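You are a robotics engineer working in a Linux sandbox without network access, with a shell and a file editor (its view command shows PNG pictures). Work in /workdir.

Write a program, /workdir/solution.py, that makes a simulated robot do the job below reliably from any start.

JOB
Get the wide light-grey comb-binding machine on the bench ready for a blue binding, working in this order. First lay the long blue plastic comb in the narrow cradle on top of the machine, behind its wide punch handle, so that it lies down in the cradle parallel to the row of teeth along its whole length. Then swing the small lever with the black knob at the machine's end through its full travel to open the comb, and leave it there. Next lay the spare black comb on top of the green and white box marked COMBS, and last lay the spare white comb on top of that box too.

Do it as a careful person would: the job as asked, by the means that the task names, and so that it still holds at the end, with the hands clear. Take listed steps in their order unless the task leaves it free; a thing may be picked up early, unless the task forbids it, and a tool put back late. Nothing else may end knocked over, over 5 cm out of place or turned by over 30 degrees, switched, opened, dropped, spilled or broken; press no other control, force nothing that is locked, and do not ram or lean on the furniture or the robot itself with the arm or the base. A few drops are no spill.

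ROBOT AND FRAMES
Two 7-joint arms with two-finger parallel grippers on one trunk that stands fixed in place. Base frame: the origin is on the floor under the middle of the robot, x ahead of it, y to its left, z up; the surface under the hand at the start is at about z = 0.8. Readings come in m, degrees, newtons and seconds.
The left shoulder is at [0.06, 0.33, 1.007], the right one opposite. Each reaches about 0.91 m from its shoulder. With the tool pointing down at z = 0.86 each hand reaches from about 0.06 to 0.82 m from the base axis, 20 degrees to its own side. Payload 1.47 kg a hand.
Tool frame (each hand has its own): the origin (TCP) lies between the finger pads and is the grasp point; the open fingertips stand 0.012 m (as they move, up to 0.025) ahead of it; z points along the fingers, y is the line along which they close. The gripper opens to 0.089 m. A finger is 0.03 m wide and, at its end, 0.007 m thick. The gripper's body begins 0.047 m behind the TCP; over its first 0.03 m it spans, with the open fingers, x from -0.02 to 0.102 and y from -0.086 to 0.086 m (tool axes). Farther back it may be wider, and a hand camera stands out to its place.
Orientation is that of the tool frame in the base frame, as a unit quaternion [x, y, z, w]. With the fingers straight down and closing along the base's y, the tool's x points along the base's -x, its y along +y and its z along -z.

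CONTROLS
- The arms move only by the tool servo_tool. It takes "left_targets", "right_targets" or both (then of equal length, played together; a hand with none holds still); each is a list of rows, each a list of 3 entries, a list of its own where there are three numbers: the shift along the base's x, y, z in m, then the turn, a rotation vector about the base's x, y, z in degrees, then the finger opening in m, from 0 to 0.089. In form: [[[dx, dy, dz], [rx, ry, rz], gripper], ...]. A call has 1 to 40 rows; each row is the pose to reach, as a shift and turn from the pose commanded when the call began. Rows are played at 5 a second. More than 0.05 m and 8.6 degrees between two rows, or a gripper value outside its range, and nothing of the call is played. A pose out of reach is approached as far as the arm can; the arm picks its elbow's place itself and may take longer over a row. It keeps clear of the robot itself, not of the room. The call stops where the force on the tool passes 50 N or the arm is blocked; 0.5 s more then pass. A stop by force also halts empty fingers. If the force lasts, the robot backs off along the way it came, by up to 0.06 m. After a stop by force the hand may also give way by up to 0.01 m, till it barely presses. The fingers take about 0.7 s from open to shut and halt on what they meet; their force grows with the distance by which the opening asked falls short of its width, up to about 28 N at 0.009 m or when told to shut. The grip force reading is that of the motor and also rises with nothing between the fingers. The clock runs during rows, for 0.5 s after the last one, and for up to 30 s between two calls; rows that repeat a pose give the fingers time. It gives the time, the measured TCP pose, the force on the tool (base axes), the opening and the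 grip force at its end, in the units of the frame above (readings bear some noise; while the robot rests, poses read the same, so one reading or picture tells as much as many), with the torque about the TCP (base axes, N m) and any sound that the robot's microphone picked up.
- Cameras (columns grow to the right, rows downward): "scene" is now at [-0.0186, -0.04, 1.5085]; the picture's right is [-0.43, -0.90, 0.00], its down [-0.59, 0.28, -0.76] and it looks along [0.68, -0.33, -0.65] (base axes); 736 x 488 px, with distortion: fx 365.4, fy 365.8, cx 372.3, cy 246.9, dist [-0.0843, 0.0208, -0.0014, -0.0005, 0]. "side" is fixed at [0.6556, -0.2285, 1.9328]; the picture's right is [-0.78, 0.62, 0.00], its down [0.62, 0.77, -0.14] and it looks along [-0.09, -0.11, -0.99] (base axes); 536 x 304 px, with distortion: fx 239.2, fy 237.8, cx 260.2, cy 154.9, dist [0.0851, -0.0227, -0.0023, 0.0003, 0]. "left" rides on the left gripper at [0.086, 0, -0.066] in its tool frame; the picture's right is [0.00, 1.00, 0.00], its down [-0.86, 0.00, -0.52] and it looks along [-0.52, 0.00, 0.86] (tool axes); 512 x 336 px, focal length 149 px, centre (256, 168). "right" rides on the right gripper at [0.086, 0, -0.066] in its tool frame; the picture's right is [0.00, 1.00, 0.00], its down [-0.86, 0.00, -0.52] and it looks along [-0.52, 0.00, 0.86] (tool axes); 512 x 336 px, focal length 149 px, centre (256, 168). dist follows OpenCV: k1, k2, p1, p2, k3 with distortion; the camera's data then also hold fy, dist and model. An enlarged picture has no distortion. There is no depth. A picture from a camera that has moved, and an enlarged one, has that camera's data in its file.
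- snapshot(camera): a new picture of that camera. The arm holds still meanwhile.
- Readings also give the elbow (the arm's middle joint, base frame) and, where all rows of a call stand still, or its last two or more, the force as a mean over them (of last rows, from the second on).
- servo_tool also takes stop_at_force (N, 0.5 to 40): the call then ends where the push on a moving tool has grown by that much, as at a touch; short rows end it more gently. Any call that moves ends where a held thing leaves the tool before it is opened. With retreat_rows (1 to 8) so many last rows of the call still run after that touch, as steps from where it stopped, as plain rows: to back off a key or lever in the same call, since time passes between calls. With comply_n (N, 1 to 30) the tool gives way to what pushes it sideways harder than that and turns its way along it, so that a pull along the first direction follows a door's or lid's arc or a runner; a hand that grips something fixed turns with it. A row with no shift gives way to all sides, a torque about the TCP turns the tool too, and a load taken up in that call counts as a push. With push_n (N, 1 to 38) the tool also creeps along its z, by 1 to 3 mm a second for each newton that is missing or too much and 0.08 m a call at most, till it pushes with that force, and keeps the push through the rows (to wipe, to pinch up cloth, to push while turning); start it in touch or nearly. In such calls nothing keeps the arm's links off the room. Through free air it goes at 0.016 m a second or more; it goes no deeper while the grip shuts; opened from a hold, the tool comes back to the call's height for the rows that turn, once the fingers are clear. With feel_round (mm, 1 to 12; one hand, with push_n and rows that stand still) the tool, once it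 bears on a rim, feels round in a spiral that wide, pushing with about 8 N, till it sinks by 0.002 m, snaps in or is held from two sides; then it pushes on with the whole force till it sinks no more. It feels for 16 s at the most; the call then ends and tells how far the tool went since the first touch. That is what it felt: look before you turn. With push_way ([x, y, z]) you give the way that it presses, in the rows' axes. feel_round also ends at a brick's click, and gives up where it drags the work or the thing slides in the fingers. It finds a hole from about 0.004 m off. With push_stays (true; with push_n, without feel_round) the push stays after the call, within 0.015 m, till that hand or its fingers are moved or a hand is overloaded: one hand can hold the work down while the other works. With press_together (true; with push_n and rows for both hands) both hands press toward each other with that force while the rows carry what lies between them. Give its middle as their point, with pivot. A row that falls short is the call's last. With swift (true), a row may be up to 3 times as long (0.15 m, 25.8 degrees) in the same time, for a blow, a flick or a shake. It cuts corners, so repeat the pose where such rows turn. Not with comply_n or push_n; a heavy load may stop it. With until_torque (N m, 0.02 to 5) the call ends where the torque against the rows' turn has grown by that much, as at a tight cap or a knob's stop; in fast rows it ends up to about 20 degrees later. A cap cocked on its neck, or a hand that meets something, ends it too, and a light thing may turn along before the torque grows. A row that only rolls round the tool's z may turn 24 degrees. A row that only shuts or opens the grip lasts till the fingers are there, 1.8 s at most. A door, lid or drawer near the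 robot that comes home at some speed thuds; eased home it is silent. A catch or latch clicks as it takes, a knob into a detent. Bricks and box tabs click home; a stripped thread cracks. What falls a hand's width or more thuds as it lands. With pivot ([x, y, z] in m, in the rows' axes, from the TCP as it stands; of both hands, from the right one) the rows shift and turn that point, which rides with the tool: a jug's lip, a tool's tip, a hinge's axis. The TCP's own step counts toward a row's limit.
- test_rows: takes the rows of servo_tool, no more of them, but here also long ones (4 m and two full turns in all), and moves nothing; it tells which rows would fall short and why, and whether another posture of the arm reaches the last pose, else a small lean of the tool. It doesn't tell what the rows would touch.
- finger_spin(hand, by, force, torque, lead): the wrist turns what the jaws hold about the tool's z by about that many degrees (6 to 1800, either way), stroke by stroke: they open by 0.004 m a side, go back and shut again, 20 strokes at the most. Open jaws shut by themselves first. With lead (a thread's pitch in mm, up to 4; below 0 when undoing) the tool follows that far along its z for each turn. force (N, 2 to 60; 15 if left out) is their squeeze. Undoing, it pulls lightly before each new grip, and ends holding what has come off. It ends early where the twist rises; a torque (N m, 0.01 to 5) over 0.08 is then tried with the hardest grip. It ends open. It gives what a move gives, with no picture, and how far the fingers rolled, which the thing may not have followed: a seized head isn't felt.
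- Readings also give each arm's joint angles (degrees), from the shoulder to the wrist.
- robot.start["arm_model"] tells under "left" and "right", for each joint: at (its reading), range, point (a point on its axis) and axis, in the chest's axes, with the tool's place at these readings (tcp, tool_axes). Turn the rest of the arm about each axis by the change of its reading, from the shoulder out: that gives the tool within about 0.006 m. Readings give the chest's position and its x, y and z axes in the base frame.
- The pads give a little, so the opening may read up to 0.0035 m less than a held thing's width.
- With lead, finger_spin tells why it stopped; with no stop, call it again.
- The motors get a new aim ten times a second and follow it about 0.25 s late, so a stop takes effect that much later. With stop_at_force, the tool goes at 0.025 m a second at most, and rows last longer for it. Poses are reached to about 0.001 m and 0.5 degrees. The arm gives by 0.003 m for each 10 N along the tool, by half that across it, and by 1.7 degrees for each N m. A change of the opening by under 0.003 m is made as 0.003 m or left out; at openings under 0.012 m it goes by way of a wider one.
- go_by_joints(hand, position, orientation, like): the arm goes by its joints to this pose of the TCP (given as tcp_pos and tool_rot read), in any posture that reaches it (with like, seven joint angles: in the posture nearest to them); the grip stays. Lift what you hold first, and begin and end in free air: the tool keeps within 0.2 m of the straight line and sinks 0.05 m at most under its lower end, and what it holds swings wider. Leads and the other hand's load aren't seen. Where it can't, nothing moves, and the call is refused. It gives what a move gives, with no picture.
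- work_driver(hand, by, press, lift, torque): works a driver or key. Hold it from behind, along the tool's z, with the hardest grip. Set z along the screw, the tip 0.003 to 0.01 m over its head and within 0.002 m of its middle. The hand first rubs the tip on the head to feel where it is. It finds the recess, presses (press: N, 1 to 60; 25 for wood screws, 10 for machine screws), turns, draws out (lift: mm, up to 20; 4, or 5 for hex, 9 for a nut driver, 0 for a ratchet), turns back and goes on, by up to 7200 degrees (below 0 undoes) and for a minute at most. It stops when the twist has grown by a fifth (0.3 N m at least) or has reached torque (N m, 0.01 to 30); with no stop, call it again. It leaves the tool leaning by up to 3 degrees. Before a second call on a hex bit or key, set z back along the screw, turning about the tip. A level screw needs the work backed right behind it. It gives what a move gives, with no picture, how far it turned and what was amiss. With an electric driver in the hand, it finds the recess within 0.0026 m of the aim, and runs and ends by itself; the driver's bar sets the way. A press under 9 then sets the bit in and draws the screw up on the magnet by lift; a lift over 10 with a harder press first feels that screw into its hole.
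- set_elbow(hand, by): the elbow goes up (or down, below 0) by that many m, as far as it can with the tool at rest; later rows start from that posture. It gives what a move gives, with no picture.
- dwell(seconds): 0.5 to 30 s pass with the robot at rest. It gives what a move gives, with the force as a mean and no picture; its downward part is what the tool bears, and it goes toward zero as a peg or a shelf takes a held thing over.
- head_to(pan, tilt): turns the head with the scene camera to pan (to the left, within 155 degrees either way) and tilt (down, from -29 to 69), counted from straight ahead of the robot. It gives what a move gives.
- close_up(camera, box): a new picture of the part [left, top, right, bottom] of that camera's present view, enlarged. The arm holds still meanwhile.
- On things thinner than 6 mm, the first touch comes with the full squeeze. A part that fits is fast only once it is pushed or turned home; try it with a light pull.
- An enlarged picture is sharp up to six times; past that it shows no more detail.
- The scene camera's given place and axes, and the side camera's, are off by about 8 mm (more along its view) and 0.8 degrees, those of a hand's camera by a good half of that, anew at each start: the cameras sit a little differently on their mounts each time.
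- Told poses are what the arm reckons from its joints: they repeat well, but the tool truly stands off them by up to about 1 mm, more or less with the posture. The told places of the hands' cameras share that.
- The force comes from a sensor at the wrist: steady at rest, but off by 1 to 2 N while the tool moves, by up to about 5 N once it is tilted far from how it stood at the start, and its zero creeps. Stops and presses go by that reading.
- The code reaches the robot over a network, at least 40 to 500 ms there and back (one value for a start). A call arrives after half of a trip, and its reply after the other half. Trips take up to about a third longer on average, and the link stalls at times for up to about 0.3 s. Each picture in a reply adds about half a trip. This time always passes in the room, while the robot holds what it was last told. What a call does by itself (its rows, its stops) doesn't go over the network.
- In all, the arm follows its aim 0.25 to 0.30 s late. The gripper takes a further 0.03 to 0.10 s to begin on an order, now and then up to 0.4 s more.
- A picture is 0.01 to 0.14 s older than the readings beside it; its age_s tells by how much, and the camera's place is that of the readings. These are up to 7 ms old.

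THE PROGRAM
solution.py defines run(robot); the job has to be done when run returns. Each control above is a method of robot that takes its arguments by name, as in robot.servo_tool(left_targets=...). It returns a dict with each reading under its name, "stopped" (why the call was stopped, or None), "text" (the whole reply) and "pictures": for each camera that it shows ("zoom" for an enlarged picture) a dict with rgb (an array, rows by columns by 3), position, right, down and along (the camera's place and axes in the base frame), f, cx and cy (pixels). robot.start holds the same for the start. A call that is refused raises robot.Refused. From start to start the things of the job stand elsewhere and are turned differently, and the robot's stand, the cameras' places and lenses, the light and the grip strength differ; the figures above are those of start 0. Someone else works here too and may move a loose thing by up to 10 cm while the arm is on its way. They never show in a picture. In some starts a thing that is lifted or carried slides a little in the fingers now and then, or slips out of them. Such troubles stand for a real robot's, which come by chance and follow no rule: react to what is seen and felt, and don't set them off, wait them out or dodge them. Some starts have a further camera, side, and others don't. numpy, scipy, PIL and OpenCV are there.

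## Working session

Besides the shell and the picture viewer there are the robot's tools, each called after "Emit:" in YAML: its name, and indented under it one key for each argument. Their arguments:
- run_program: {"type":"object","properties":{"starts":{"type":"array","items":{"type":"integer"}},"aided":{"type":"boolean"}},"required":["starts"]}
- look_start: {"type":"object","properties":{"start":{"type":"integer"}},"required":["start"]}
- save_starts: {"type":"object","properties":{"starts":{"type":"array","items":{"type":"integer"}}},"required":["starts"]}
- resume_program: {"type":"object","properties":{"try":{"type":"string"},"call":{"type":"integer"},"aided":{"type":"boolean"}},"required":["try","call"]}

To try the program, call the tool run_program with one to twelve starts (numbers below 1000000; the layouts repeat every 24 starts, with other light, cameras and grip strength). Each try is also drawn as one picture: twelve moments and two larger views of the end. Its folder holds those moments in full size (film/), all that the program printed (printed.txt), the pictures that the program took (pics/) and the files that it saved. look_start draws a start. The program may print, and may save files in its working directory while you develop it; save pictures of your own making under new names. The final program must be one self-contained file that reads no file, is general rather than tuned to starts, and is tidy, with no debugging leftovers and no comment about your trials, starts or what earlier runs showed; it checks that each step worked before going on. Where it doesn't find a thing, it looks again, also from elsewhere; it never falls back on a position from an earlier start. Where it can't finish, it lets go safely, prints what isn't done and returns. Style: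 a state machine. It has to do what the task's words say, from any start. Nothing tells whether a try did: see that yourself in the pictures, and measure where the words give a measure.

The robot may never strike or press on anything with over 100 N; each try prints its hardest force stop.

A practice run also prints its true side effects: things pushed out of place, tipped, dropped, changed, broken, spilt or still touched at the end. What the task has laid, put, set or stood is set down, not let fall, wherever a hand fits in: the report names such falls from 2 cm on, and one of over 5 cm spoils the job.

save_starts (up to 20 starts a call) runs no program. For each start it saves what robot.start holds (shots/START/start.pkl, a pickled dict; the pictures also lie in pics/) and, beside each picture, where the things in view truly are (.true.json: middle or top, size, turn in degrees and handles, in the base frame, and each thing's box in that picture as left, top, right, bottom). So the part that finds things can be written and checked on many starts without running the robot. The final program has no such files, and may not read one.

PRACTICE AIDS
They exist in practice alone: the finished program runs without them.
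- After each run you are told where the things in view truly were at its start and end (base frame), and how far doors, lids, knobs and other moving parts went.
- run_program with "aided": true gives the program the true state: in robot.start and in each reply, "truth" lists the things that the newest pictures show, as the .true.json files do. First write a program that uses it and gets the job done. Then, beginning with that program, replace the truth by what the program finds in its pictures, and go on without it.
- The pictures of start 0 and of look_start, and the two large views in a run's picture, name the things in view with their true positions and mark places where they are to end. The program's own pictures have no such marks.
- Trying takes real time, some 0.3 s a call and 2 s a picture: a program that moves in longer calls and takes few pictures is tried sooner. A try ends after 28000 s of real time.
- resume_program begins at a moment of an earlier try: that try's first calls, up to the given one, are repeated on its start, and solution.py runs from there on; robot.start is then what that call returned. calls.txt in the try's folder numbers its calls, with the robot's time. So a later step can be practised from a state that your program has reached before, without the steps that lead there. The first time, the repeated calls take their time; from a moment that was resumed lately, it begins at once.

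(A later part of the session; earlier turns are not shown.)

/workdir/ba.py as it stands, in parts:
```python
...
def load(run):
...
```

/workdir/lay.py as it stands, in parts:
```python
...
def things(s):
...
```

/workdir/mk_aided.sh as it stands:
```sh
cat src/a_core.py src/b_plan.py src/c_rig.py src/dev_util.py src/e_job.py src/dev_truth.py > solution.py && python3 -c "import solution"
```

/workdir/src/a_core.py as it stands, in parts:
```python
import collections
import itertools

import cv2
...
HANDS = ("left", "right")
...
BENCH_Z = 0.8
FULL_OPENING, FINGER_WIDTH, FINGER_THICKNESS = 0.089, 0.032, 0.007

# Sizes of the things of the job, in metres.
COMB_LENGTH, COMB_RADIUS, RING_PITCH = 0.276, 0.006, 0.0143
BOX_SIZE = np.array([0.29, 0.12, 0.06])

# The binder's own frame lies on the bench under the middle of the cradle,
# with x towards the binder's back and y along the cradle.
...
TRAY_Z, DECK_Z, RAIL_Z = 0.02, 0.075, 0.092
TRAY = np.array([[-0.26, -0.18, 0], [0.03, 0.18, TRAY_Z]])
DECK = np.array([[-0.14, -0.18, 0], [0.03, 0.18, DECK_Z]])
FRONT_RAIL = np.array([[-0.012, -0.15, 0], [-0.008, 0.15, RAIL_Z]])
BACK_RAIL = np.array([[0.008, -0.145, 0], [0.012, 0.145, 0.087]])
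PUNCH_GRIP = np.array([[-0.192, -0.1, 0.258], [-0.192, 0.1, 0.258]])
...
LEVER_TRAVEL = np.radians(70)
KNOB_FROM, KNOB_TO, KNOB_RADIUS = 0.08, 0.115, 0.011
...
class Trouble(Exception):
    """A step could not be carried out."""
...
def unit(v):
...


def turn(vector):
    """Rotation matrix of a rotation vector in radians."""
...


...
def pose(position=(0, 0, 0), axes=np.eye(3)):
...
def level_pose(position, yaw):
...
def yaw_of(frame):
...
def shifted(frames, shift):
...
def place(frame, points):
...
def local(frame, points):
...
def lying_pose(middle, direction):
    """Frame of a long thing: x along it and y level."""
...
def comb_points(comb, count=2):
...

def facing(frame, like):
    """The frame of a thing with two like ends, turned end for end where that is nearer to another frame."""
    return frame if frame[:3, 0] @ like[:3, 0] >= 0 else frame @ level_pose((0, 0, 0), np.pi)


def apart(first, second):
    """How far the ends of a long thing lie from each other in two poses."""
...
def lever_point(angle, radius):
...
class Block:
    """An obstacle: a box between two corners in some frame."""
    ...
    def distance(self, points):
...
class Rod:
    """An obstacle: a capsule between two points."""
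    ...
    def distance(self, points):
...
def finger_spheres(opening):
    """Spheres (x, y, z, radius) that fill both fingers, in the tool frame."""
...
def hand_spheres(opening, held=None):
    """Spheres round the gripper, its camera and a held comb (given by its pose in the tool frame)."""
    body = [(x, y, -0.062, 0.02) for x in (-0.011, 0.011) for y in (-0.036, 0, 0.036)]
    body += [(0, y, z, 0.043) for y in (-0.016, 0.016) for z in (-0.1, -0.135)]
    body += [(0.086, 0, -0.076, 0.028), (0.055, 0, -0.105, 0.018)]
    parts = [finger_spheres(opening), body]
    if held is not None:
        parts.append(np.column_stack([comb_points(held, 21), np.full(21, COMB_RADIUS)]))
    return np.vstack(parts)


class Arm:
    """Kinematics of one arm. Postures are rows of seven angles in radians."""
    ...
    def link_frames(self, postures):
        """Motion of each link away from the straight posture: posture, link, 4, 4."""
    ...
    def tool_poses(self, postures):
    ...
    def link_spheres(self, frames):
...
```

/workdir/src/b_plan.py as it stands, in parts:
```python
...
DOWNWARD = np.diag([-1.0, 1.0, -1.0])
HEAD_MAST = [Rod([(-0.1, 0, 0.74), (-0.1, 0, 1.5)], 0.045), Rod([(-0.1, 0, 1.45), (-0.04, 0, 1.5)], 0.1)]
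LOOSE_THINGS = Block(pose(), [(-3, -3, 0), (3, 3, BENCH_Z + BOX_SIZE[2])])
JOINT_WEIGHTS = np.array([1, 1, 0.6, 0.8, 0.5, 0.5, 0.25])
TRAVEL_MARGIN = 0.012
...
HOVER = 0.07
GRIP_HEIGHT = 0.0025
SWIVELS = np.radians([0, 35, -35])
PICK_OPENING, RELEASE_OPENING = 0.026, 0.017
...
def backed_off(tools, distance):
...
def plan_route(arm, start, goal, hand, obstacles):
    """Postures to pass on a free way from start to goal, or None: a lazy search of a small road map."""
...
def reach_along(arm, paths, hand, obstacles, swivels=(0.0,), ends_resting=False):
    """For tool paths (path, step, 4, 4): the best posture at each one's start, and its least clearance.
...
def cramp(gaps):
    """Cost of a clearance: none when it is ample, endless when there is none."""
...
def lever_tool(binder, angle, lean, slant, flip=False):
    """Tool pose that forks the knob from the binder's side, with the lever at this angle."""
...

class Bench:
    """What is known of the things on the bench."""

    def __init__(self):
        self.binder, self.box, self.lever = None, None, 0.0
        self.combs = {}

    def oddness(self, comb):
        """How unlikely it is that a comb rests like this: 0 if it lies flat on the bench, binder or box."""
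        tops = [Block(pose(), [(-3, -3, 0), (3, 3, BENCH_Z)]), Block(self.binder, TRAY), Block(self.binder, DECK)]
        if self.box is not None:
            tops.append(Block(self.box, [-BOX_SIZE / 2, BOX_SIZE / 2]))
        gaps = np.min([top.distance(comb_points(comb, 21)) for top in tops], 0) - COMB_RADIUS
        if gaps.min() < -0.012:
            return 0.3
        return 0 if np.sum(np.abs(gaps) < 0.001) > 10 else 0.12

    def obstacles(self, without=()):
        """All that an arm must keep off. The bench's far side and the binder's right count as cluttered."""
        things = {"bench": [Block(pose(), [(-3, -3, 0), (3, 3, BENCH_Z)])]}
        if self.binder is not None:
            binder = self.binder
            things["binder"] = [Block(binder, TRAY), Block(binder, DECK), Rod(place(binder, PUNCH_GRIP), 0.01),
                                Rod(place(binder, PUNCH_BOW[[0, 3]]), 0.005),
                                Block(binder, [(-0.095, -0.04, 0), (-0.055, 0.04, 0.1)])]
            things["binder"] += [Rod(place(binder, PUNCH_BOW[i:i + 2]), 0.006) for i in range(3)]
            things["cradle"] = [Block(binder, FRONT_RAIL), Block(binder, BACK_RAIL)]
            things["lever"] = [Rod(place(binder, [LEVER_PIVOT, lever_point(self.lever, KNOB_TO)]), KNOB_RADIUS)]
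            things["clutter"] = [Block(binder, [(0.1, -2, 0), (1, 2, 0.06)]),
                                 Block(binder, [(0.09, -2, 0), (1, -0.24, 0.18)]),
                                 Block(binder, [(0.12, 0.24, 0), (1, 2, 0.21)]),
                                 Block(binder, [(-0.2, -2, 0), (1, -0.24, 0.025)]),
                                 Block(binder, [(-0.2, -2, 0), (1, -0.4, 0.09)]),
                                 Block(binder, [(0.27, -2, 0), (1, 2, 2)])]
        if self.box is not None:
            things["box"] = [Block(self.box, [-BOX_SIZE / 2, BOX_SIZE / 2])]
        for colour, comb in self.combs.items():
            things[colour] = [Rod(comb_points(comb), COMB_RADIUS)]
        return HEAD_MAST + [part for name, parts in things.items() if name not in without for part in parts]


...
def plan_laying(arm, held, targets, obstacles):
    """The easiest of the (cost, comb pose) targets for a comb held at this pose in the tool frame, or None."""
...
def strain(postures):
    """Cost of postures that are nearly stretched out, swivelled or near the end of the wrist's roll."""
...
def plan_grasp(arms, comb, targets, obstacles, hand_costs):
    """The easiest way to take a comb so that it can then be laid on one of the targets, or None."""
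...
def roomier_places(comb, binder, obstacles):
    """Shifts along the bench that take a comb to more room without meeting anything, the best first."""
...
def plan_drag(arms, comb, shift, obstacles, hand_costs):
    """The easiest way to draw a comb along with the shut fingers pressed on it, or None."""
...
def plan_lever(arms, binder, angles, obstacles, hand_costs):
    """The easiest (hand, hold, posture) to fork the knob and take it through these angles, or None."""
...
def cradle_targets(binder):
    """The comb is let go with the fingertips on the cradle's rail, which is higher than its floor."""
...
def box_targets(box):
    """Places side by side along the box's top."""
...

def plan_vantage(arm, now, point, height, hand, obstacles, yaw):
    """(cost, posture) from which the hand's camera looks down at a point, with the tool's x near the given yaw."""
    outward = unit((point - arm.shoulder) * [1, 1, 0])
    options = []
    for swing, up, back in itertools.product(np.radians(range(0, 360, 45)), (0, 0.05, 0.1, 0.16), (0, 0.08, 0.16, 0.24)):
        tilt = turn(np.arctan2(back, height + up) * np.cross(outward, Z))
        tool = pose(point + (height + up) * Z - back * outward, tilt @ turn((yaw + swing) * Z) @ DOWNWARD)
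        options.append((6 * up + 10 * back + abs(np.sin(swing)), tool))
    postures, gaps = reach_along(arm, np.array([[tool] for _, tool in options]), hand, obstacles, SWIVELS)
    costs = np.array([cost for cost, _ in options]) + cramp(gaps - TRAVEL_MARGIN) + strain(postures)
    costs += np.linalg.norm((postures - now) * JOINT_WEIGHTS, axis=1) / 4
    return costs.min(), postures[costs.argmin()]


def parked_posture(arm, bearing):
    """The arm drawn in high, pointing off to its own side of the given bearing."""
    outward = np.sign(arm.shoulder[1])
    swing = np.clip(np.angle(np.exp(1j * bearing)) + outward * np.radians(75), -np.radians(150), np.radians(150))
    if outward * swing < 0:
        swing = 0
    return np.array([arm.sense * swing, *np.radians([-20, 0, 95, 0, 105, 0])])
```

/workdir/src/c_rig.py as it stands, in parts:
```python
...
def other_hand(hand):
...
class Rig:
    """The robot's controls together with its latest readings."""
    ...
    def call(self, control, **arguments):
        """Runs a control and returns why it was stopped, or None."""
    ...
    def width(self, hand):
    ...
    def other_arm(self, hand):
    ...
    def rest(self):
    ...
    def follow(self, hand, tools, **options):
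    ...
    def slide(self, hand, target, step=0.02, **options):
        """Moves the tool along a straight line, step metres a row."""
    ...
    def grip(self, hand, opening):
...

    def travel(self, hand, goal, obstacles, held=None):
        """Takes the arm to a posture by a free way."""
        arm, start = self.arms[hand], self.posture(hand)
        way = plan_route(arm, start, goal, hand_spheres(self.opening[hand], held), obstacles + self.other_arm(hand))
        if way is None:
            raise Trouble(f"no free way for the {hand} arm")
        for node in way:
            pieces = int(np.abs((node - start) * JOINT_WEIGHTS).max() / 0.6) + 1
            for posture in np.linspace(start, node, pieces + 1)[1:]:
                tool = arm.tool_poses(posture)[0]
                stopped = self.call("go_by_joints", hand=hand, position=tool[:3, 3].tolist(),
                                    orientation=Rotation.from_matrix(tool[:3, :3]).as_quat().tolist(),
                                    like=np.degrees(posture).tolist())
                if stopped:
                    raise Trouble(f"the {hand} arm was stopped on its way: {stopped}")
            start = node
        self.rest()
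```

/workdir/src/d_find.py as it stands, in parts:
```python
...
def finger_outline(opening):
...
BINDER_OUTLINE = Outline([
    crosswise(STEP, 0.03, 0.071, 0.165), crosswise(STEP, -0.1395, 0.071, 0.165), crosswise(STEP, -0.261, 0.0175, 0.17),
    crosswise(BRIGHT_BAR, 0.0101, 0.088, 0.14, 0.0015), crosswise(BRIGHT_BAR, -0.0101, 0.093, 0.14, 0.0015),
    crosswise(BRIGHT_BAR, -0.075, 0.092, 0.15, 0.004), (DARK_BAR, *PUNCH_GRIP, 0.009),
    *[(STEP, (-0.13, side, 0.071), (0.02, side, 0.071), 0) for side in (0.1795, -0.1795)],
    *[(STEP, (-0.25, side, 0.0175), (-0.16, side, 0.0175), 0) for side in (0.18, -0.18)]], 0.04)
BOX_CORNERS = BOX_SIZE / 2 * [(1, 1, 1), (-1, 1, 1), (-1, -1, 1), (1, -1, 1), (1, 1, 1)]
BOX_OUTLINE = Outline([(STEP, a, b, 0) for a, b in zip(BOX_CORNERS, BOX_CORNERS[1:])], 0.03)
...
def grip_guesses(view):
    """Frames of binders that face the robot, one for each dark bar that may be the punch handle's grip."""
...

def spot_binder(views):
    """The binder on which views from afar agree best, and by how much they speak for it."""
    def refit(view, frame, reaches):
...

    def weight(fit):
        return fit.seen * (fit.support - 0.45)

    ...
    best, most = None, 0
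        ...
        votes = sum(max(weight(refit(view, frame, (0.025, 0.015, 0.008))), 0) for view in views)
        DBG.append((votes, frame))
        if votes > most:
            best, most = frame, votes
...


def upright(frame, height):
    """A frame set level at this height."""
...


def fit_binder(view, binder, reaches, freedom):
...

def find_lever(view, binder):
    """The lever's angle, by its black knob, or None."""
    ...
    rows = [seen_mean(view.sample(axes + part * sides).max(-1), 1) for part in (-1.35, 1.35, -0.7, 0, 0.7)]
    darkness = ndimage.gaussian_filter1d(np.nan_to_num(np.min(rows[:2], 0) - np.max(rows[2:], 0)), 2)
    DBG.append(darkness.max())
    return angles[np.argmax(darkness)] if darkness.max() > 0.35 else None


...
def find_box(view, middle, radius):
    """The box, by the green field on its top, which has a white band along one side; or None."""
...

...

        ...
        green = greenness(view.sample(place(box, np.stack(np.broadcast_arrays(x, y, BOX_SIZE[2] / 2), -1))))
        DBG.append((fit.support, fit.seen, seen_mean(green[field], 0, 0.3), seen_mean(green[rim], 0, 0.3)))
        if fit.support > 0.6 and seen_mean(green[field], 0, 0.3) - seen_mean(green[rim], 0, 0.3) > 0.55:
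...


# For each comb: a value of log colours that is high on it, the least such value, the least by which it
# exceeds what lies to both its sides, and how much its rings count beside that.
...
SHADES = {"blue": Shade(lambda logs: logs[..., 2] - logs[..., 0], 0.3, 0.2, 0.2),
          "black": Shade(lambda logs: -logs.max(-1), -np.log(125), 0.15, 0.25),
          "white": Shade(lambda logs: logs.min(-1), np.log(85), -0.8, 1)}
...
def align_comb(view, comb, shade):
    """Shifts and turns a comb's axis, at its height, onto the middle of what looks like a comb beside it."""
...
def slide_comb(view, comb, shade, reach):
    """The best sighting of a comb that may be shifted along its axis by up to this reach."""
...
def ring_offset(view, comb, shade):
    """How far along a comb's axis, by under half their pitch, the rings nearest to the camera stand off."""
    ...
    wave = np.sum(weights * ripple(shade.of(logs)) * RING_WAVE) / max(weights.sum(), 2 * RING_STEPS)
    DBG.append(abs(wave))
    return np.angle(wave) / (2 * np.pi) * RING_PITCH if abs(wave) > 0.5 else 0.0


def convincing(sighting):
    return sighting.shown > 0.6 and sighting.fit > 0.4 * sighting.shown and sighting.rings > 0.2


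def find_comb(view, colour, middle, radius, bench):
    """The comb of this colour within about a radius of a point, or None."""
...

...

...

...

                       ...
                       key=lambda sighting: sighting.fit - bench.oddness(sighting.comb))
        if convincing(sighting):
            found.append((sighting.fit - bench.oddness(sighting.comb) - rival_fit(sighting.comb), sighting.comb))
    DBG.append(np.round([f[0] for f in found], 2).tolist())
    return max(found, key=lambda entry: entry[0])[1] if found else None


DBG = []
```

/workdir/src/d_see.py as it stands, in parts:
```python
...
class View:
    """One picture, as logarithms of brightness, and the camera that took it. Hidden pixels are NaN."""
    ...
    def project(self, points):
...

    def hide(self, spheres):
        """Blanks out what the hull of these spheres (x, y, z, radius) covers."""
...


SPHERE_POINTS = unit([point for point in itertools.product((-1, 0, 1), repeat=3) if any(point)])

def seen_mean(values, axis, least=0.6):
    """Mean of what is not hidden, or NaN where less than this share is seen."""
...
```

```bash
cd /workdir && cp -r src src_aided && python3 - <<'EOF'
def sub(path, old, new):
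    s=open(path).read(); assert s.count(old)==1,(path,old,s.count(old)); open(path,'w').write(s.replace(old,new))
def cut(path, a, b, new):
    s=open(path).read(); i=s.index(a); j=s.index(b,i) if b else len(s); open(path,'w').write(s[:i]+new+s[j:])
A,B,C,D,F='src/a_core.py','src/b_plan.py','src/c_rig.py','src/d_see.py','src/d_find.py'
# core
sub(A,'import collections\n','import collections\nimport copy\n')
sub(A,'FULL_OPENING, FINGER_WIDTH, FINGER_THICKNESS = 0.089, 0.032, 0.007\n','FULL_OPENING, FINGER_WIDTH, FINGER_THICKNESS = 0.089, 0.032, 0.007\nHAND_CAMERA = np.array([0.086, 0, -0.066])\n')
sub(A,'''def facing(frame, like):''','''def comb_spheres(comb, radius=COMB_RADIUS):
    return np.column_stack([comb_points(comb, 21), np.full(21, radius)])


def facing(frame, like):''')
sub(A,'parts.append(np.column_stack([comb_points(held, 21), np.full(21, COMB_RADIUS)]))','parts.append(comb_spheres(held))')
# bench
cut(B,'class Bench:','    def obstacles(self','''class Bench:
    """What is known of the things on the bench: the binder, its lever's angle, the box and the combs."""

    def __init__(self):
        self.binder, self.lever, self.loose = None, 0.0, {}

    def oddness(self, comb):
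        """How unlikely it is that a comb rests like this: 0 if it lies flat on the bench, binder or box."""
        tops = [BENCH, Block(self.binder, TRAY), Block(self.binder, DECK)]
        if "box" in self.loose:
            tops.append(Block(self.loose["box"], BOX))
        gaps = np.min([top.distance(comb_points(comb, 21)) for top in tops], 0) - COMB_RADIUS
        if gaps.min() < -0.012:
            return 0.3
        return 0 if np.sum(np.abs(gaps) < 0.001) > 10 else 0.12

''')
sub(B,'things = {"bench": [Block(pose(), [(-3, -3, 0), (3, 3, BENCH_Z)])]}','things = {"bench": [BENCH]}')
cut(B,'        if self.box is not None:\n            things["box"]','        return HEAD_MAST +','''        for name, frame in self.loose.items():
            things[name] = [Block(frame, BOX) if name == "box" else Rod(comb_points(frame), COMB_RADIUS)]
''')
sub(B,'LOOSE_THINGS = ','BENCH = Block(pose(), [(-3, -3, 0), (3, 3, BENCH_Z)])\nLOOSE_THINGS = ')
sub(A,'BOX_SIZE = np.array([0.29, 0.12, 0.06])\n','BOX_SIZE = np.array([0.29, 0.12, 0.06])\nBOX = np.array([-BOX_SIZE / 2, BOX_SIZE / 2])\n')
cut(B,'def plan_vantage','def parked_posture','''def unseen_share(tool, points, obstacles):
    """The share of some points that a hand's camera has near its picture's rim or behind something."""
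    rays = local(tool, points) - HAND_CAMERA
    slopes = rays[:, :2] / rays[:, 2:]
    framed = (slopes[:, 0] < 0.2) & (slopes[:, 0] > -0.62) & (np.abs(slopes[:, 1]) < 1.1)
    sight = np.linspace(points, place(tool, HAND_CAMERA), 25)[1:]
    free = np.min([obstacle.distance(sight) for obstacle in obstacles], (0, 1)) > 0
    return 1 - np.mean(framed & free)


def vantages(points, height, yaw, outward, obstacles):
    """(cost, tool pose) for looking down at some points from about this height, leaning outward if need be."""
    options = []
    for swing, up, back, aside in itertools.product(np.radians(range(0, 360, 45)), (0, 0.05, 0.1, 0.16),
                                                    (0, 0.08, 0.16, 0.24), (0, 0.06)):
        axes = turn(np.arctan2(back, height + up) * np.cross(outward, Z)) @ turn((yaw + swing) * Z) @ DOWNWARD
        tool = pose(points.mean(0) + (height + up) * Z - back * outward - aside * axes[:, 0], axes)
        options.append((6 * up + 10 * back + 3 * aside + 5 * unseen_share(tool, points, obstacles), tool))
    return options


def plan_vantage(arm, now, points, height, yaw, hand, obstacles):
    """(cost, posture) from which the hand's camera best looks down at some points."""
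    options = vantages(points, height, yaw, unit((points.mean(0) - arm.shoulder) * [1, 1, 0]), obstacles)
    postures, gaps = reach_along(arm, np.array([[tool] for _, tool in options]), hand, obstacles, SWIVELS)
    costs = np.array([cost for cost, _ in options]) + cramp(gaps - TRAVEL_MARGIN) + strain(postures)
    costs += np.linalg.norm((postures - now) * JOINT_WEIGHTS, axis=1) / 4
    return costs.min(), postures[costs.argmin()]


''')
# rig
cut(C,'    def travel(self',None,'''    def swing_to(self, hand, posture):
        """Goes by the joints to a posture near the present one, or row by row along the same way."""
        arm = self.arms[hand]
        tools = arm.tool_poses(np.linspace(self.posture(hand), posture, 41)[1:])
        try:
            return self.call("go_by_joints", hand=hand, position=tools[-1, :3, 3].tolist(),
                             orientation=Rotation.from_matrix(tools[-1, :3, :3]).as_quat().tolist(),
                             like=np.degrees(posture).tolist())
        except self.robot.Refused:
            return self.follow(hand, tools, stop_at_force=20)

    def travel(self, hand, goal, obstacles, held=None):
        """Takes the arm to a posture by a free way."""
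        start, spheres = self.posture(hand), hand_spheres(self.opening[hand], held)
        way = plan_route(self.arms[hand], start, goal, spheres, obstacles + self.other_arm(hand))
        if way is None:
            raise Trouble(f"there is no free way for the {hand} arm")
        for first, last in zip([start, *way], way):
            pieces = int(np.abs((last - first) * np.maximum(JOINT_WEIGHTS, 0.35)).max() / 0.6) + 1
            for posture in np.linspace(first, last, pieces + 1)[1:]:
                stopped = self.swing_to(hand, posture)
                if stopped:
                    raise Trouble(f"the {hand} arm was stopped on its way: {stopped}")
        self.rest()
''')
sub(C,'return self.follow(hand, tools, stop_at_force=20)','return self.follow(hand, tools)')
# view
cut(D,'    def hide(self','SPHERE_POINTS =','''    def without(self, parts, frame=np.eye(4)):
        """The view with some parts blanked out: each the hull of spheres (x, y, z, radius) in a frame."""
        view = copy.copy(self)
        view.logs = self.logs.copy()
        for spheres in parts:
            rims = place(frame, spheres[:, None, :3] + spheres[:, None, 3:] * SPHERE_POINTS).reshape(-1, 3)
            rims = rims[local(self.camera, rims)[:, 2] > 0.005]
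            if len(rims) > 2:
                cv2.fillConvexPoly(view.logs, cv2.convexHull(self.project(rims).round().astype(np.int32)), [np.nan] * 3)
        return view


''')
# finders
sub(F,'''def find_lever(view''','''def find_binder(view, guess):
    """The binder near a rough guess, seen from above, or None. Its two rails look alike, so it is tried thrice."""
    fit = max((fit_binder(view, guess @ pose(shift * X), (0.03, 0.015, 0.008, 0.004, 0.003),
                          [0.02, 0.02, 0.001, 0.003, 0.003, 0.05]) for shift in (0, 0.02, -0.02)),
              key=lambda fit: fit.support)
    DBG.append(('binder', fit.support, fit.seen))
    return fit.frame if fit.support > 0.65 and fit.seen > 0.5 else None


def track_binder(view, binder):
    """The binder's place refined in a view from close over its cradle, or None if it is not there."""
    fit = fit_binder(view, binder, (0.005, 0.003, 0.002), [0.002, 0.001, 0.0007, 0.002, 0.002, 0.003])
    DBG.append(('track binder', fit.support, fit.seen))
    return fit.frame if fit.support > 0.5 else None


def find_lever(view''')
sub(F,'np.min(rows[:2], 0) - np.max(rows[2:], 0)','np.min(rows[:2], 0) - np.mean(rows[2:], 0)')
sub(F,'darkness.max() > 0.35','darkness.max() > 0.45')
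sub(F,"DBG.append(darkness.max())","DBG.append(('lever', darkness.max()))")
sub(F,"DBG.append(abs(wave))","DBG.append(('wave', abs(wave)))")
sub(F,"        DBG.append((votes, frame))\n","        DBG.append(('votes', votes))\n")
cut(F,"        DBG.append((fit.support, fit.seen, seen_mean","# For each comb",'''        contrast = seen_mean(green[field], 0, 0.3) - seen_mean(green[rim], 0, 0.3)
        DBG.append(('box', fit.support, fit.seen, contrast))
        if fit.support > 0.7 and fit.seen > 0.8 and contrast > 0.4:
            return box
    return None


def box_is_there(view, box):
    """Whether those edges of the box that a view from close by shows are where they were."""
    fit = BOX_OUTLINE.fit(view, box, (0.012, 0.006), [0.002, 0.004, 0.001, 0, 0, 0.02])
    DBG.append(('box there', fit.support, fit.seen, apart(fit.frame, box) * 100))
    return fit.support > 0.5 and apart(fit.frame, box) < 0.015


''')
cut(F,"def convincing(","def find_comb(",'''def track_comb(view, comb, shade):
    """The comb's place refined in a view from close by, or None if it is not there."""
    line = align_comb(view, comb, shade)
    sighting = slide_comb(view, line, shade, 0.07)
    DBG.append(('track', sighting.fit, sighting.shown, apart(sighting.comb, line) * 100, apart(line, comb) * 100))
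    if sighting.fit > 0.35 * max(sighting.shown, 0.15) and apart(sighting.comb, line) < 0.025 and apart(line, comb) < 0.01:
        return line @ pose(ring_offset(view, line, shade) * X)
    return None


''')
sub(F,"        if convincing(sighting):\n","        DBG.append((colour, *sighting[1:]))\n        if sighting.shown > 0.6 and sighting.fit > 0.4 * sighting.shown and sighting.rings > 0.2:\n")
sub(F,"    DBG.append(np.round([f[0] for f in found], 2).tolist())\n","    DBG.append(('rank', *[f[0] for f in found]))\n")
sub(F,"\n\nDBG = []\n",'''

PALM = np.array([(x, y, -0.062, 0.018) for x in (-0.02, 0.02) for y in (-0.05, 0.05)])
CRADLE_SPHERES = np.array([(0, side, RAIL_Z, 0.016) for side in FRONT_RAIL[:, 1]])


class Eyes:
    """The cameras. The robot's own parts are blanked out of every view."""

    def __init__(self, rig):
        self.rig = rig
        self.first_views = {hand: (View(rig.robot.start["pictures"][hand]), rig.tool(hand)) for hand in HANDS}
        self.mounts, self.mount_support = {hand: np.eye(4) for hand in HANDS}, {hand: 0.4 for hand in HANDS}

    def close_up(self, hand, points):
        """An enlarged picture from a hand's camera that takes in these points as far as it can."""
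        view, tool = self.first_views[hand]
        size = np.array(view.logs.shape[1::-1])
        pixels = np.clip(view.project(place(tool, local(self.rig.tool(hand), points))), 0, size)
        half = size / 2 * np.clip(((np.ptp(pixels, axis=0) + 24) / size).max(), 0.25, 1)
        middle = np.clip((pixels.min(0) + pixels.max(0)) / 2, half, size - half)
        box = np.concatenate([middle - half, middle + half]).round().astype(int).tolist()
        return self.rig.robot.close_up(camera=hand, box=box)["pictures"]["zoom"]

    def calibrate(self, hand):
        """Finds how a hand's camera really sits from where it sees the open fingers, unless that is well known."""
        if self.mount_support[hand] > 0.7:
            return
        tool, outline = self.rig.tool(hand), finger_outline(self.rig.width(hand))
        view = View(self.close_up(hand, place(tool, 1.15 * outline.lasts)))
        fit = outline.fit(view, tool, (0.01, 0.006, 0.003, 0.0015, 0.001), [0.004] * 6, view.camera)
        DBG.append(('mount', fit.support, fit.seen))
        if fit.support > self.mount_support[hand]:
            self.mounts[hand] = np.linalg.inv(fit.frame @ np.linalg.inv(tool) @ view.camera) @ view.camera
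            self.mount_support[hand] = fit.support

    def view_of(self, camera, picture):
        rig = self.rig
        if camera in HANDS:
            fingers = np.split(finger_spheres(rig.width(camera)) + [0, 0, 0, 0.001], 2)
            return View(picture, self.mounts[camera]).without([*fingers, PALM], rig.tool(camera))
        view = View(picture)
        for hand, arm in rig.arms.items():
            links = np.column_stack([arm.link_spheres(arm.link_frames(rig.posture(hand)))[0], arm.spheres[:, 3]])
            view = view.without([links[arm.sphere_links == link] for link in set(arm.sphere_links)])
            view = view.without([hand_spheres(rig.width(hand))], rig.tool(hand))
        return view

    def look(self, hand, points):
        return self.view_of(hand, self.close_up(hand, points))

    def snapshot(self, camera):
        return self.view_of(camera, self.rig.robot.snapshot(camera=camera)["pictures"][camera])
''')
EOF
cat > src/e_job.py <<'EOF'


# ---------------------------------------------------------------- the job

STEPS = {"blue": "laying the blue comb in the cradle", "lever": "swinging the lever through its travel",
         "black": "laying the black comb on the box", "white": "laying the white comb on the box"}
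LOOSE = ("box", "blue", "black", "white")
MOST_VISITS = 12
# Spots all round the binder, in its frame, over which a hand looks for loose things.
LOOKOUTS = [(-0.18, 0.36), (-0.25, 0), (-0.2, -0.35), (-0.2, 0.65), (-0.15, 0.2), (0.05, 0.35), (0.05, 0)]


def in_cradle(comb, binder):
    ends = local(binder, comb_points(comb)) - (DECK_Z + COMB_RADIUS) * Z
    return bool(np.all(np.abs(ends) < [0.011, BACK_RAIL[1, 1] + 0.012, 0.012]))


def on_box(comb, box):
    ends = local(box, comb_points(comb)) - (BOX_SIZE[2] / 2 + COMB_RADIUS) * Z
    return bool(np.all(np.abs(ends) < [BOX_SIZE[0] / 2 + 0.02, BOX_SIZE[1] / 2, 0.016]))


def round_about(points, radius):
    return (np.reshape(points, (-1, 1, 3)) + radius * np.array([X, Y, -X, -Y])).reshape(-1, 3)


class Job:
    """The state machine. Each state is a method that returns the next state."""

    def __init__(self, robot):
        self.rig, self.bench = Rig(robot), Bench()
        self.eyes = Eyes(self.rig)
        self.bearing = np.radians(robot.start["head pan, tilt"][0])
        self.done, self.visits = set(), collections.Counter()
        self.far_views, self.times_unmoved = [], 0
        self.step = self.hand = self.grasp = self.held = self.laying = None

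    def work(self):
        state = self.survey
        while state is not None:
            self.visits[self.step, state] += 1
            if self.visits[self.step, state] > MOST_VISITS:
                state = self.give_up
            try:
                state = state()
            except (Trouble, self.rig.robot.Refused) as trouble:
                print(f"{state.__name__}: {trouble}")
                state = {self.give_up: self.finish, self.finish: None}.get(state, self.recover)
        for step in STEPS:
            print("Done:" if step in self.done else "Not done:", STEPS[step])

    # -- moving

    def obstacles(self):
        return self.bench.obstacles([] if self.held is None else [self.step])

    def go(self, posture, hand=None):
        hand = hand or self.hand
        self.rig.travel(hand, posture, self.obstacles() + [LOOSE_THINGS], self.held if hand == self.hand else None)

    def park(self, hand):
        self.go(parked_posture(self.rig.arms[hand], self.bearing), hand)

    def use(self, hand):
        """Makes this the working hand and parks the other out of its way."""
        if hand != self.hand:
            self.park(other_hand(hand))
            self.hand = hand

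    def hand_costs(self):
        hands = HANDS if self.held is None else [self.hand]
        return {hand: 0.0 if hand == self.hand else 0.3 for hand in hands}

    def go_over(self, points, height):
        """Takes a hand to where its camera looks down at some points."""
        rig, choices = self.rig, []
        spheres = hand_spheres(FULL_OPENING if self.held is None else 2 * COMB_RADIUS, self.held)
        for hand, hand_cost in self.hand_costs().items():
            cost, posture = plan_vantage(rig.arms[hand], rig.posture(hand), points, height, self.bearing, spheres,
                                         self.obstacles())
            choices.append((cost + hand_cost, hand, posture))
        cost, hand, posture = min(choices, key=lambda choice: choice[0])
        if not np.isfinite(cost):
            raise Trouble("there is no place to look from")
        self.use(hand)
        self.go(posture)
        if self.held is None and rig.opening[hand] != FULL_OPENING:
            rig.grip(hand, FULL_OPENING)
            rig.rest()

    def holding(self):
        return 0.006 < self.rig.width(self.hand) < 0.02

    def check_hold(self):
        if not self.holding():
            raise Trouble(f"the {self.step} comb is not in the fingers")

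    def release(self):
        rig, hand = self.rig, self.hand
        rig.grip(hand, RELEASE_OPENING)
        self.bench.loose[self.step], self.held = rig.tool(hand) @ self.held, None
        rig.slide(hand, shifted(rig.tool(hand), HOVER * Z))

    # -- seeing

    def look(self, points):
        """The working hand's view of some points, without the comb that it holds."""
        view = self.eyes.look(self.hand, points)
        return view if self.held is None else view.without([comb_spheres(self.held, 0.009)], self.rig.tool(self.hand))

    def outline_of(self, name):
        frame = self.bench.loose[name]
        return place(frame, BOX_CORNERS[:4]) if name == "box" else comb_points(frame, 5) + COMB_RADIUS * Z

    def search(self, view, name, middle, radius):
        """Looks for a loose thing in a view, and notes and returns its frame, or returns None."""
        bench = self.bench
        if name == "box":
            found = find_box(view, middle, radius)
        else:
            others = [comb_spheres(frame) for other, frame in bench.loose.items() if other not in (name, "box")]
            view = view.without(others).without([] if name == "blue" else [CRADLE_SPHERES], bench.binder)
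            found = find_comb(view, name, middle, radius, bench)
        if found is not None:
            bench.loose[name] = facing(found, bench.loose.get(name, found))
        return found

    def observe(self, name):
        """Looks, from where the hand is, round a loose thing's last known place; returns how far it moved, or None."""
        before = self.bench.loose[name]
        found = self.search(self.look(round_about(self.outline_of(name), 0.1)), name, before[:3, 3], 0.12)
        return None if found is None else apart(found, before)

    def visit(self, name):
        """Looks down at a loose thing until it is in the middle of the view; forgets it if it is not found."""
        for attempt in range(3):
            self.go_over(self.outline_of(name), 0.25)
            moved = self.observe(name)
            if moved is None:
                del self.bench.loose[name]
                return False
            self.times_unmoved = self.times_unmoved + 1 if moved < 0.01 else 0
            if moved < 0.04:
                break
        return True

    def confirm(self, seen, name):
        """A thing missed from close by is looked for anew, unless looks from above keep finding it unmoved."""
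        if not seen and self.times_unmoved < 3:
            raise Trouble(f"the {name} is not where it was")

    def track(self):
        """Checks, from close by, that the step's comb still lies where it did, and refines its place."""
        comb = self.bench.loose[self.step]
        seen = track_comb(self.look(round_about(comb_points(comb), 0.03)), comb, SHADES[self.step])
        self.confirm(seen is not None, f"{self.step} comb")
        if seen is not None:
            self.bench.loose[self.step] = seen

    def targets(self):
        return cradle_targets(self.bench.binder) if self.step == "blue" else box_targets(self.bench.loose["box"])

    def is_placed(self, colour):
        loose = self.bench.loose
        return in_cradle(loose[colour], self.bench.binder) if colour == "blue" else on_box(loose[colour], loose["box"])

    # -- states that find things

    def survey(self):
        """Looks for the binder in the first pictures."""
        for hand in HANDS:
            self.eyes.calibrate(hand)
        self.far_views = [self.eyes.view_of(*entry) for entry in self.rig.robot.start["pictures"].items()]
        self.bench.binder = spot_binder(self.far_views, 0.7)
        return self.look_around if self.bench.binder is None else self.measure_binder

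    def look_around(self):
        """Draws the arms in and sweeps the head, wider each time, to find the binder."""
        for hand in HANDS:
            self.park(hand)
        sweep = 20 * self.visits[self.step, self.look_around]
        for pan in np.degrees(self.bearing) + np.array([-sweep, sweep, 0]):
            self.rig.call("head_to", pan=float(np.clip(pan, -150, 150)), tilt=42.0)
            self.far_views.append(self.eyes.snapshot("scene"))
        self.bench.binder = spot_binder(self.far_views[-7:], 0.45)
        return self.look_around if self.bench.binder is None else self.measure_binder

    def measure_binder(self):
        bench = self.bench
        self.bearing = yaw_of(bench.binder)
        corners = place(bench.binder, list(itertools.product(TRAY[:, 0], TRAY[:, 1], [RAIL_Z])))
        self.go_over(corners, 0.3)
        if self.held is None:
            self.eyes.calibrate(self.hand)
        bench.binder = find_binder(self.look(round_about(corners, 0.03)), bench.binder)
        if bench.binder is None:
            return self.look_around
        return self.choose if self.held is None else self.carry

    def find_things(self):
        """Looks all round the binder for the loose things that are not known."""
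        bench = self.bench
        for spot in LOOKOUTS:
            middle = place(bench.binder, (*spot, TRAY_Z))
            self.go_over(round_about(middle + BOX_SIZE[2] * Z, 0.1), 0.27)
            view = self.look(round_about(middle, 0.3))
            for name in LOOSE:
                if name not in bench.loose:
                    self.search(view, name, middle, 0.22)
            if len(bench.loose) == len(LOOSE):
                return self.choose
        missing = [name for name in LOOSE if name not in bench.loose]
        print("Not found:", ", ".join(missing))
        return self.find_things if self.visits[self.step, self.find_things] < 3 else self.give_up

    def choose(self):
        """Goes on with the first step that is not done."""
        step = next((step for step in STEPS if step not in self.done), None)
        if step != self.step:
            self.step, self.times_unmoved = step, 0
        if self.bench.binder is None:
            return self.look_around
        if len(self.bench.loose) < len(LOOSE):
            return self.find_things
        if self.held is not None:
            return self.measure_binder if step == "blue" else self.locate_box
        return {None: self.review, "lever": self.swing_lever}.get(step, self.locate)

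    def locate(self):
        """Looks at the step's comb and what is near it, to see whether it is laid or where to take it."""
        loose = self.bench.loose
        if not self.visit(self.step):
            return self.choose
        for name in LOOSE:
            if name != self.step and np.linalg.norm(loose[name][:3, 3] - loose[self.step][:3, 3]) < 0.32:
                self.observe(name)
        if not self.is_placed(self.step):
            return self.approach
        self.done.add(self.step)
        return self.choose

    def locate_box(self):
        """Looks for the box again, with a comb in the hand."""
        if not self.visit("box"):
            return self.choose
        if self.step == "white":
            self.observe("black")
        return self.carry

    # -- states that handle a comb

    def approach(self):
        """Brings the open fingers over the comb, in a grip from which it can be laid."""
        comb = self.bench.loose[self.step]
        self.grasp = plan_grasp(self.rig.arms, comb, self.targets(), self.bench.obstacles([self.step]), self.hand_costs())
        if self.grasp is None:
            return self.make_room
        self.hover(PICK_OPENING)
        return self.take

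    def hover(self, opening):
        self.use(self.grasp.hand)
        self.rig.grip(self.hand, opening)
        self.go(self.grasp.posture)
        self.track()

    def make_room(self):
        """Draws a comb that lies too close to something for the fingers out into the open."""
        rig, bench, comb = self.rig, self.bench, self.bench.loose[self.step]
        obstacles = bench.obstacles([self.step])
        for shift in roomier_places(comb, bench.binder, bench.obstacles([self.step, "bench"]))[:12]:
            if plan_grasp(rig.arms, shifted(comb, shift), self.targets(), obstacles, self.hand_costs()) is not None:
                self.grasp = plan_drag(rig.arms, comb, shift, obstacles, self.hand_costs())
                if self.grasp is not None:
                    break
        else:
            raise Trouble(f"the {self.step} comb cannot be reached")
        self.hover(0)
        tool = bench.loose[self.step] @ self.grasp.grip
        short = rig.feel(self.hand, tool, tool[:3, 2], beyond=0.005)
        if short is None or short > 0.004:
            raise Trouble("the fingers did not come down on the comb")
        rig.slide(self.hand, shifted(rig.tool(self.hand), shift), step=0.003, push_n=3, push_way=[0, 0, -1])
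        rig.slide(self.hand, backed_off(rig.tool(self.hand), HOVER))
        bench.loose[self.step] = shifted(bench.loose[self.step], shift)
        return self.locate

    def take(self):
        """Feels for what the comb lies on, grips the comb just over that and lifts it."""
        rig, hand, comb = self.rig, self.hand, self.bench.loose[self.step]
        tool = comb @ self.grasp.grip
        short = rig.feel(hand, tool, tool[:3, 2])
        if short is not None and short > 0.002:
            raise Trouble("the fingers did not come down beside the comb")
        tool = backed_off(rig.tool(hand), GRIP_HEIGHT)
        rig.slide(hand, tool)
        rig.rest()
        self.track()
        rig.grip(hand, 0)
        self.check_hold()
        self.held = np.linalg.inv(self.grasp.grip)
        rig.slide(hand, shifted(tool, HOVER * Z))
        self.check_hold()
        self.times_unmoved = 0
        return self.carry

    def carry(self):
        """Takes the comb over the place where it is to lie."""
        self.laying = plan_laying(self.rig.arms[self.hand], self.held, self.targets(), self.obstacles())
        if self.laying is None:
            return self.put_back
        self.go(self.laying.posture)
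        self.check_hold()
        return self.aim if self.step == "blue" else self.lay

    def aim(self):
        """Measures, from close by, the cradle's place and how the comb has slid in the fingers."""
        rig, bench, target = self.rig, self.bench, self.laying.target
        view = self.eyes.look(self.hand, round_about(comb_points(target), 0.08))
        comb = rig.tool(self.hand) @ self.held
        self.held = self.held @ pose(ring_offset(view, comb, SHADES[self.step]) * X)
        binder = track_binder(view.without([comb_spheres(comb, 0.009)]), bench.binder)
        if binder is None:
            self.confirm(False, "cradle")
        else:
            target, bench.binder = binder @ np.linalg.inv(bench.binder) @ target, binder
        self.laying = self.laying._replace(target=target, tool=target @ np.linalg.inv(self.held))
        return self.lay

    def lay(self):
        """Lowers the comb until it or the fingers touch, and lets it go."""
        short = self.rig.feel(self.hand, self.laying.tool, -Z, beyond=0.012)
        self.check_hold()
        if short is None or short > (0.006 if self.step == "blue" else 0.009):
            print("lay: the comb did not come down where it should")
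            return self.recover if self.visits[self.step, self.lay] % 2 else self.put_back
        if self.step != "blue":
            self.confirm(box_is_there(self.look(self.outline_of("box")), self.bench.loose["box"]), "box")
        self.release()
        self.times_unmoved = 0
        return self.locate

    def put_back(self):
        """Sets the held comb down where it was taken from, or else under the hand."""
        rig, hand = self.rig, self.hand
        self.rise()
        laying = plan_laying(rig.arms[hand], self.held, [(0.0, self.bench.loose[self.step])], self.obstacles())
        if laying is not None:
            self.go(laying.posture)
        if laying is None or rig.feel(hand, laying.tool, -Z) is None:
            tool = rig.tool(hand)
            rig.slide(hand, shifted(tool, (BENCH_Z - tool[2, 3]) * Z), step=0.003, stop_at_force=4)
        self.release()
        return self.locate

    # -- the lever

    def swing_lever(self):
        """Forks the knob loosely and takes it along its arc until the lever meets its stop."""
        rig, bench = self.rig, self.bench
        angles = np.linspace(bench.lever, LEVER_TRAVEL, 5)
        plan = plan_lever(rig.arms, bench.binder, angles, bench.obstacles(["lever"]), self.hand_costs())
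        if plan is None:
            raise Trouble("the lever cannot be reached")
        hand, hold, posture = plan
        self.use(hand)
        rig.grip(hand, 0.04)
        self.go(posture)
        seen = self.lever_angle()
        if seen is not None and abs(seen - bench.lever) > np.radians(4):
            bench.lever = np.clip(seen, 0, LEVER_TRAVEL)
            return self.swing_lever
        if rig.slide(hand, lever_tool(bench.binder, bench.lever, *hold), step=0.01, stop_at_force=8):
            raise Trouble("the fingers did not get round the knob")
        rig.grip(hand, 0.028)
        arc = np.linspace(bench.lever, LEVER_TRAVEL + np.radians(12), 40)
        stopped = rig.follow(hand, [lever_tool(bench.binder, angle, *hold) for angle in arc], stop_at_force=12)
        reached = min(arc, key=lambda angle: apart(lever_tool(bench.binder, angle, *hold), rig.tool(hand)))
        rig.grip(hand, 0.036)
        rig.slide(hand, backed_off(rig.tool(hand), HOVER), step=0.01)
        rig.rest()
        seen = self.lever_angle()
        bench.lever = np.clip(reached if seen is None else seen, 0, LEVER_TRAVEL)
        if stopped and bench.lever > LEVER_TRAVEL - np.radians(4):
            self.done.add("lever")
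        return self.choose

    def lever_angle(self):
        binder = self.bench.binder
        arc = place(binder, [lever_point(angle, KNOB_TO) for angle in np.linspace(0, LEVER_TRAVEL, 5)])
        return find_lever(self.look(round_about(arc, 0.04)), binder)

    # -- states that recover and end

    def rise(self):
        """Draws the hand back from whatever it is close over."""
        tool = self.rig.tool(self.hand)
        if tool[2, 3] < BENCH_Z + RAIL_Z + HOVER:
            clear = backed_off(tool, HOVER) if self.held is None else shifted(tool, HOVER * Z)
            self.rig.slide(self.hand, clear, stop_at_force=10)

    def recover(self):
        """Notes a comb that slipped out, and gets the hand clear."""
        rig, hand = self.rig, self.hand
        rig.rest()
        if hand is not None:
            if self.held is not None and not self.holding():
                self.bench.loose[self.step] = upright(rig.tool(hand) @ self.held, BENCH_Z + TRAY_Z)
                self.held = None
            if self.held is None and rig.opening[hand] < rig.width(hand) + 0.005 < FULL_OPENING:
                rig.grip(hand, max(rig.width(hand) + 0.005, RELEASE_OPENING))
            self.rise()
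        return self.choose

    def review(self):
        """Looks the finished work over once more; what no longer holds is done again."""
        if self.visit("blue"):
            self.done -= {colour for colour in SHADES if not self.is_placed(colour)}
        return self.finish if len(self.done) == len(STEPS) and "blue" in self.bench.loose else self.choose

    def give_up(self):
        if self.held is not None and self.holding():
            self.put_back()
        return self.finish

    def finish(self):
        if self.hand is not None:
            self.rise()
            self.park(self.hand)


def run(robot):
    Job(robot).work()
EOF
python3 - <<'EOF'
def cut(path, a, b, new):
    s=open(path).read(); i=s.index(a); j=s.index(b,i) if b else len(s); open(path,'w').write(s[:i]+new+s[j:])
F='/workdir/src/d_find.py'
cut(F,'def spot_binder','def upright','''def spot_binder(views, least_votes):
    """The binder on which views from afar agree best, or None if they speak too little for any."""
    def refit(view, frame, reach):
        return BINDER_OUTLINE.fit(view, frame, (reach, 0.015, 0.008), [0.02, 0.02, 0.008, 0.01, 0.01, 0.05],
                                  frame @ pose(PUNCH_GRIP.mean(0)))

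    def vote(fit):
        return max(fit.seen * (fit.support - 0.45), 0)

    fits = sorted((refit(view, frame, 0.03) for view in views for frame in grip_guesses(view)), key=vote)
    frames = [upright(fit.frame, BENCH_Z) for fit in fits[-6:]]
    votes = [sum(vote(refit(view, frame, 0.025)) for view in views) for frame in frames]
    DBG.append(('votes', *votes))
    return frames[np.argmax(votes)] if max(votes, default=0) > least_votes else None


''')
EOF
cat > src/dev_wrap.py <<'EOF'


# ======== development wrapper (never in the final file)
import pickle, time, functools, os
from scipy.optimize import linear_sum_assignment
DBG = []
_print = print
def log(*a):
    with open('log.txt', 'a') as f: _print(*a, file=f)
def print(*a):
    log('PRINT', *a)
    if not str(a[0]).startswith('Done'): _print(str(' '.join(map(str, a)))[:110])
np.set_printoptions(precision=3, suppress=True, linewidth=160)
TRUE = {}; LOOKS = []; JOB = []
def absorb(truth):
    if not truth or not JOB: return
    T = TRUE; combs = []; j = JOB[0]
    for t in truth:
        if t['name'] == 'comb cradle': T['binder'] = level_pose([*t['top'][:2], 0.8], np.radians(t['yaw'] + 90))
        elif t['name'] == 'comb box': T['box'] = level_pose(t['centre'], np.radians(t['yaw']))
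        elif t['name'] == 'comb opening lever': T['lever'] = np.radians(t['now'])
        if t['name'] == 'binding comb' and not any(c['centre'] == t['centre'] for c in combs): combs.append(t)
    if 'binder' not in T: return
    if 'blue' not in T:
        B = T['binder']
        T.update(blue=B @ lying_pose([-0.32, 0, 0.006], Y), black=B @ lying_pose([-0.13, 0.24, 0.006], X), white=B @ lying_pose([-0.13, 0.28, 0.006], X))
    cols = ['blue', 'black', 'white']
    if j.held is not None: T[j.step] = j.rig.tool(j.hand) @ j.held
    pred = [T[c][:3, 3] for c in cols]
    if combs:
        C = np.array([[np.linalg.norm(p - t['centre']) ** 0.5 for t in combs] for p in pred])
        for i, k in zip(*linear_sum_assignment(C)):
            t = combs[k]; y = np.radians(t['yaw'])
            if np.linalg.norm(pred[i] - t['centre']) > 0.0025 or t['tilt'] > 1: log('   TRUE', cols[i], 'off', np.round((t['centre'] - pred[i]) * 1000), 'tilt', t['tilt'])
            T[cols[i]] = lying_pose(t['centre'], [np.cos(y), np.sin(y), 0])
def perr(f, name):
    if f is None: return None
    if name not in TRUE: return f[:3, 3]
    t = TRUE[name]; f = facing(f, t)
    return np.r_[local(t, f[:3, 3]) * 1000, np.degrees(np.arcsin(f[:3, 0] @ t[:3, 1])), np.degrees(np.arcsin(f[2, 0]))].round(1).tolist()
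def dbg():
    s = ' '.join(d[0] + str([round(float(v), 2) for v in d[1:]]).replace(' ', '') for d in DBG if d[0] not in SHADES or d[1] > 0.15); DBG.clear(); return s
_call = Rig.call
def _logged(self, control, **a):
    try:
        s = _call(self, control, **a)
    except self.robot.Refused as e:
        log('REFUSED', control, e, self.posture(a['hand']) * 57.3 if 'hand' in a else '', np.round(a.get('like', 0))); raise
    h = a.get('hand') or next((k[:-8] for k in a if k.endswith('_targets')), None)
    if h:
        r = self.readings
        extra = [l for l in r['text'].split('\n') if 'leant' in l or 'sound' in l or 'heard' in l or 'microphone' in l]
        dq = np.abs(np.array(a['like']) - r[h + '_joint angles']).max().round(1) if 'like' in a else ''
        log('  .', r['t'], control[:5], h[0], r[h + '_tcp_pos'], 'F', r[h + '_contact_force'], 'w', r[h + '_grip_width'], dq, (s or '')[:130], *extra)
    return s
Rig.call = _logged
class Tap:
    def __init__(self, robot): self._r = robot
    def __getattr__(self, n):
        v = getattr(self._r, n)
        if n in ('close_up', 'snapshot'):
            def f(**a):
                r = v(**a); absorb(r.get('truth')); j = JOB[0]
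                LOOKS.append(dict(hand=a['camera'], state=STATE[0], step=j.step, held=j.held, pic=list(r['pictures'].values())[0], true=dict(TRUE), bench=copy.deepcopy(j.bench), mounts=dict(j.eyes.mounts),
                                  readings={k: x for k, x in j.rig.readings.items() if k not in ('pictures', 'truth', 'text')}))
                return r
            return f
        return v
STATE = ['']
def wrap_state(name):
    f = getattr(Job, name)
    @functools.wraps(f)
    def g(self, *a):
        STATE[0] = name; log('STATE', name, self.step, round(self.rig.readings['t']), dbg()); return f(self, *a)
    setattr(Job, name, g)
for n in 'survey look_around measure_binder find_things locate locate_box approach make_room take carry aim lay put_back swing_lever recover review give_up finish'.split(): wrap_state(n)
def wrap(name, say):
    f = globals()[name]
    def g(*a):
        r = f(*a); log(' ', name, '#%d' % (len(LOOKS) - 1), say(r, *a), dbg()); return r
    globals()[name] = g
for n in ('spot_binder', 'find_binder', 'track_binder'): wrap(n, lambda r, *a: perr(r, 'binder'))
wrap('find_box', lambda r, *a: perr(r, 'box'))
wrap('box_is_there', lambda r, *a: r)
wrap('find_lever', lambda r, *a: (r and round(np.degrees(r), 1), round(np.degrees(TRUE.get('lever', -1)))))
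wrap('find_comb', lambda r, *a: (a[1], perr(r, a[1])))
wrap('track_comb', lambda r, *a: perr(r, JOB[0].step))
for n in ('plan_grasp', 'plan_drag'): wrap(n, lambda r, *a: r and (r.hand, round(float(r.cost), 2), round(float(r.grip[0, 3]), 2), np.degrees(np.arcsin(r.grip[:2, 2])).round().tolist()))
_feel = Rig.feel
def feel(self, *a, **k):
    r = _feel(self, *a, **k); log('  feel', r and round(r * 1000, 1)); return r
Rig.feel = feel
def run(robot):
    if DROP_SIDE: robot.start['pictures'].pop('side', None)
    job = Job(Tap(robot)); JOB.append(job); absorb(robot.start.get('truth')); t0 = time.process_time()
    try:
        job.work()
    finally:
        pickle.dump(dict(log=LOOKS, start=robot.start), open('looks.pkl', 'wb'))
        log('END', round(job.rig.readings['t']), 'cpu', round(time.process_time() - t0))
DROP_SIDE = False
EOF
cat > mk_dev.sh <<'EOF'
cat src/a_core.py src/b_plan.py src/c_rig.py src/d_see.py src/d_find.py src/e_job.py src/dev_wrap.py > solution.py
for x in "$@"; do echo "$x" >> solution.py; done
python3 -c "import solution"
EOF
cat > lg.sh <<'EOF'
grep -v '^  \. .*[0-9 ]$' runs/$1/log.txt | grep -v 'force on the tool changed\|PRINT Done' | cut -c1-${2:-170}
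EOF
sh mk_dev.sh; python3 - <<'EOF'
import sys;sys.path.insert(0,'/workdir')
from solution import *
out=[]
for s in range(24):
    S=pickle.load(open(f'/workdir/shots/{s}/start.pkl','rb'))
    for h in HANDS:
        arm=Arm(S,h);q=np.radians(S[h+'_joint angles']);p=parked_posture(arm,np.radians(S['head pan, tilt'][0]))
        z=arm.tool_poses(np.linspace(q,p,30))[:,2,3];out.append((z[0],z.min(),z[-1]))
out=np.array(out);_print=__builtins__.print;_print(out.min(0),(out[:,0]-out[:,1]).max())
EOF
```

```text
[1.107 1.107 1.217] 0.016160548829675214
```

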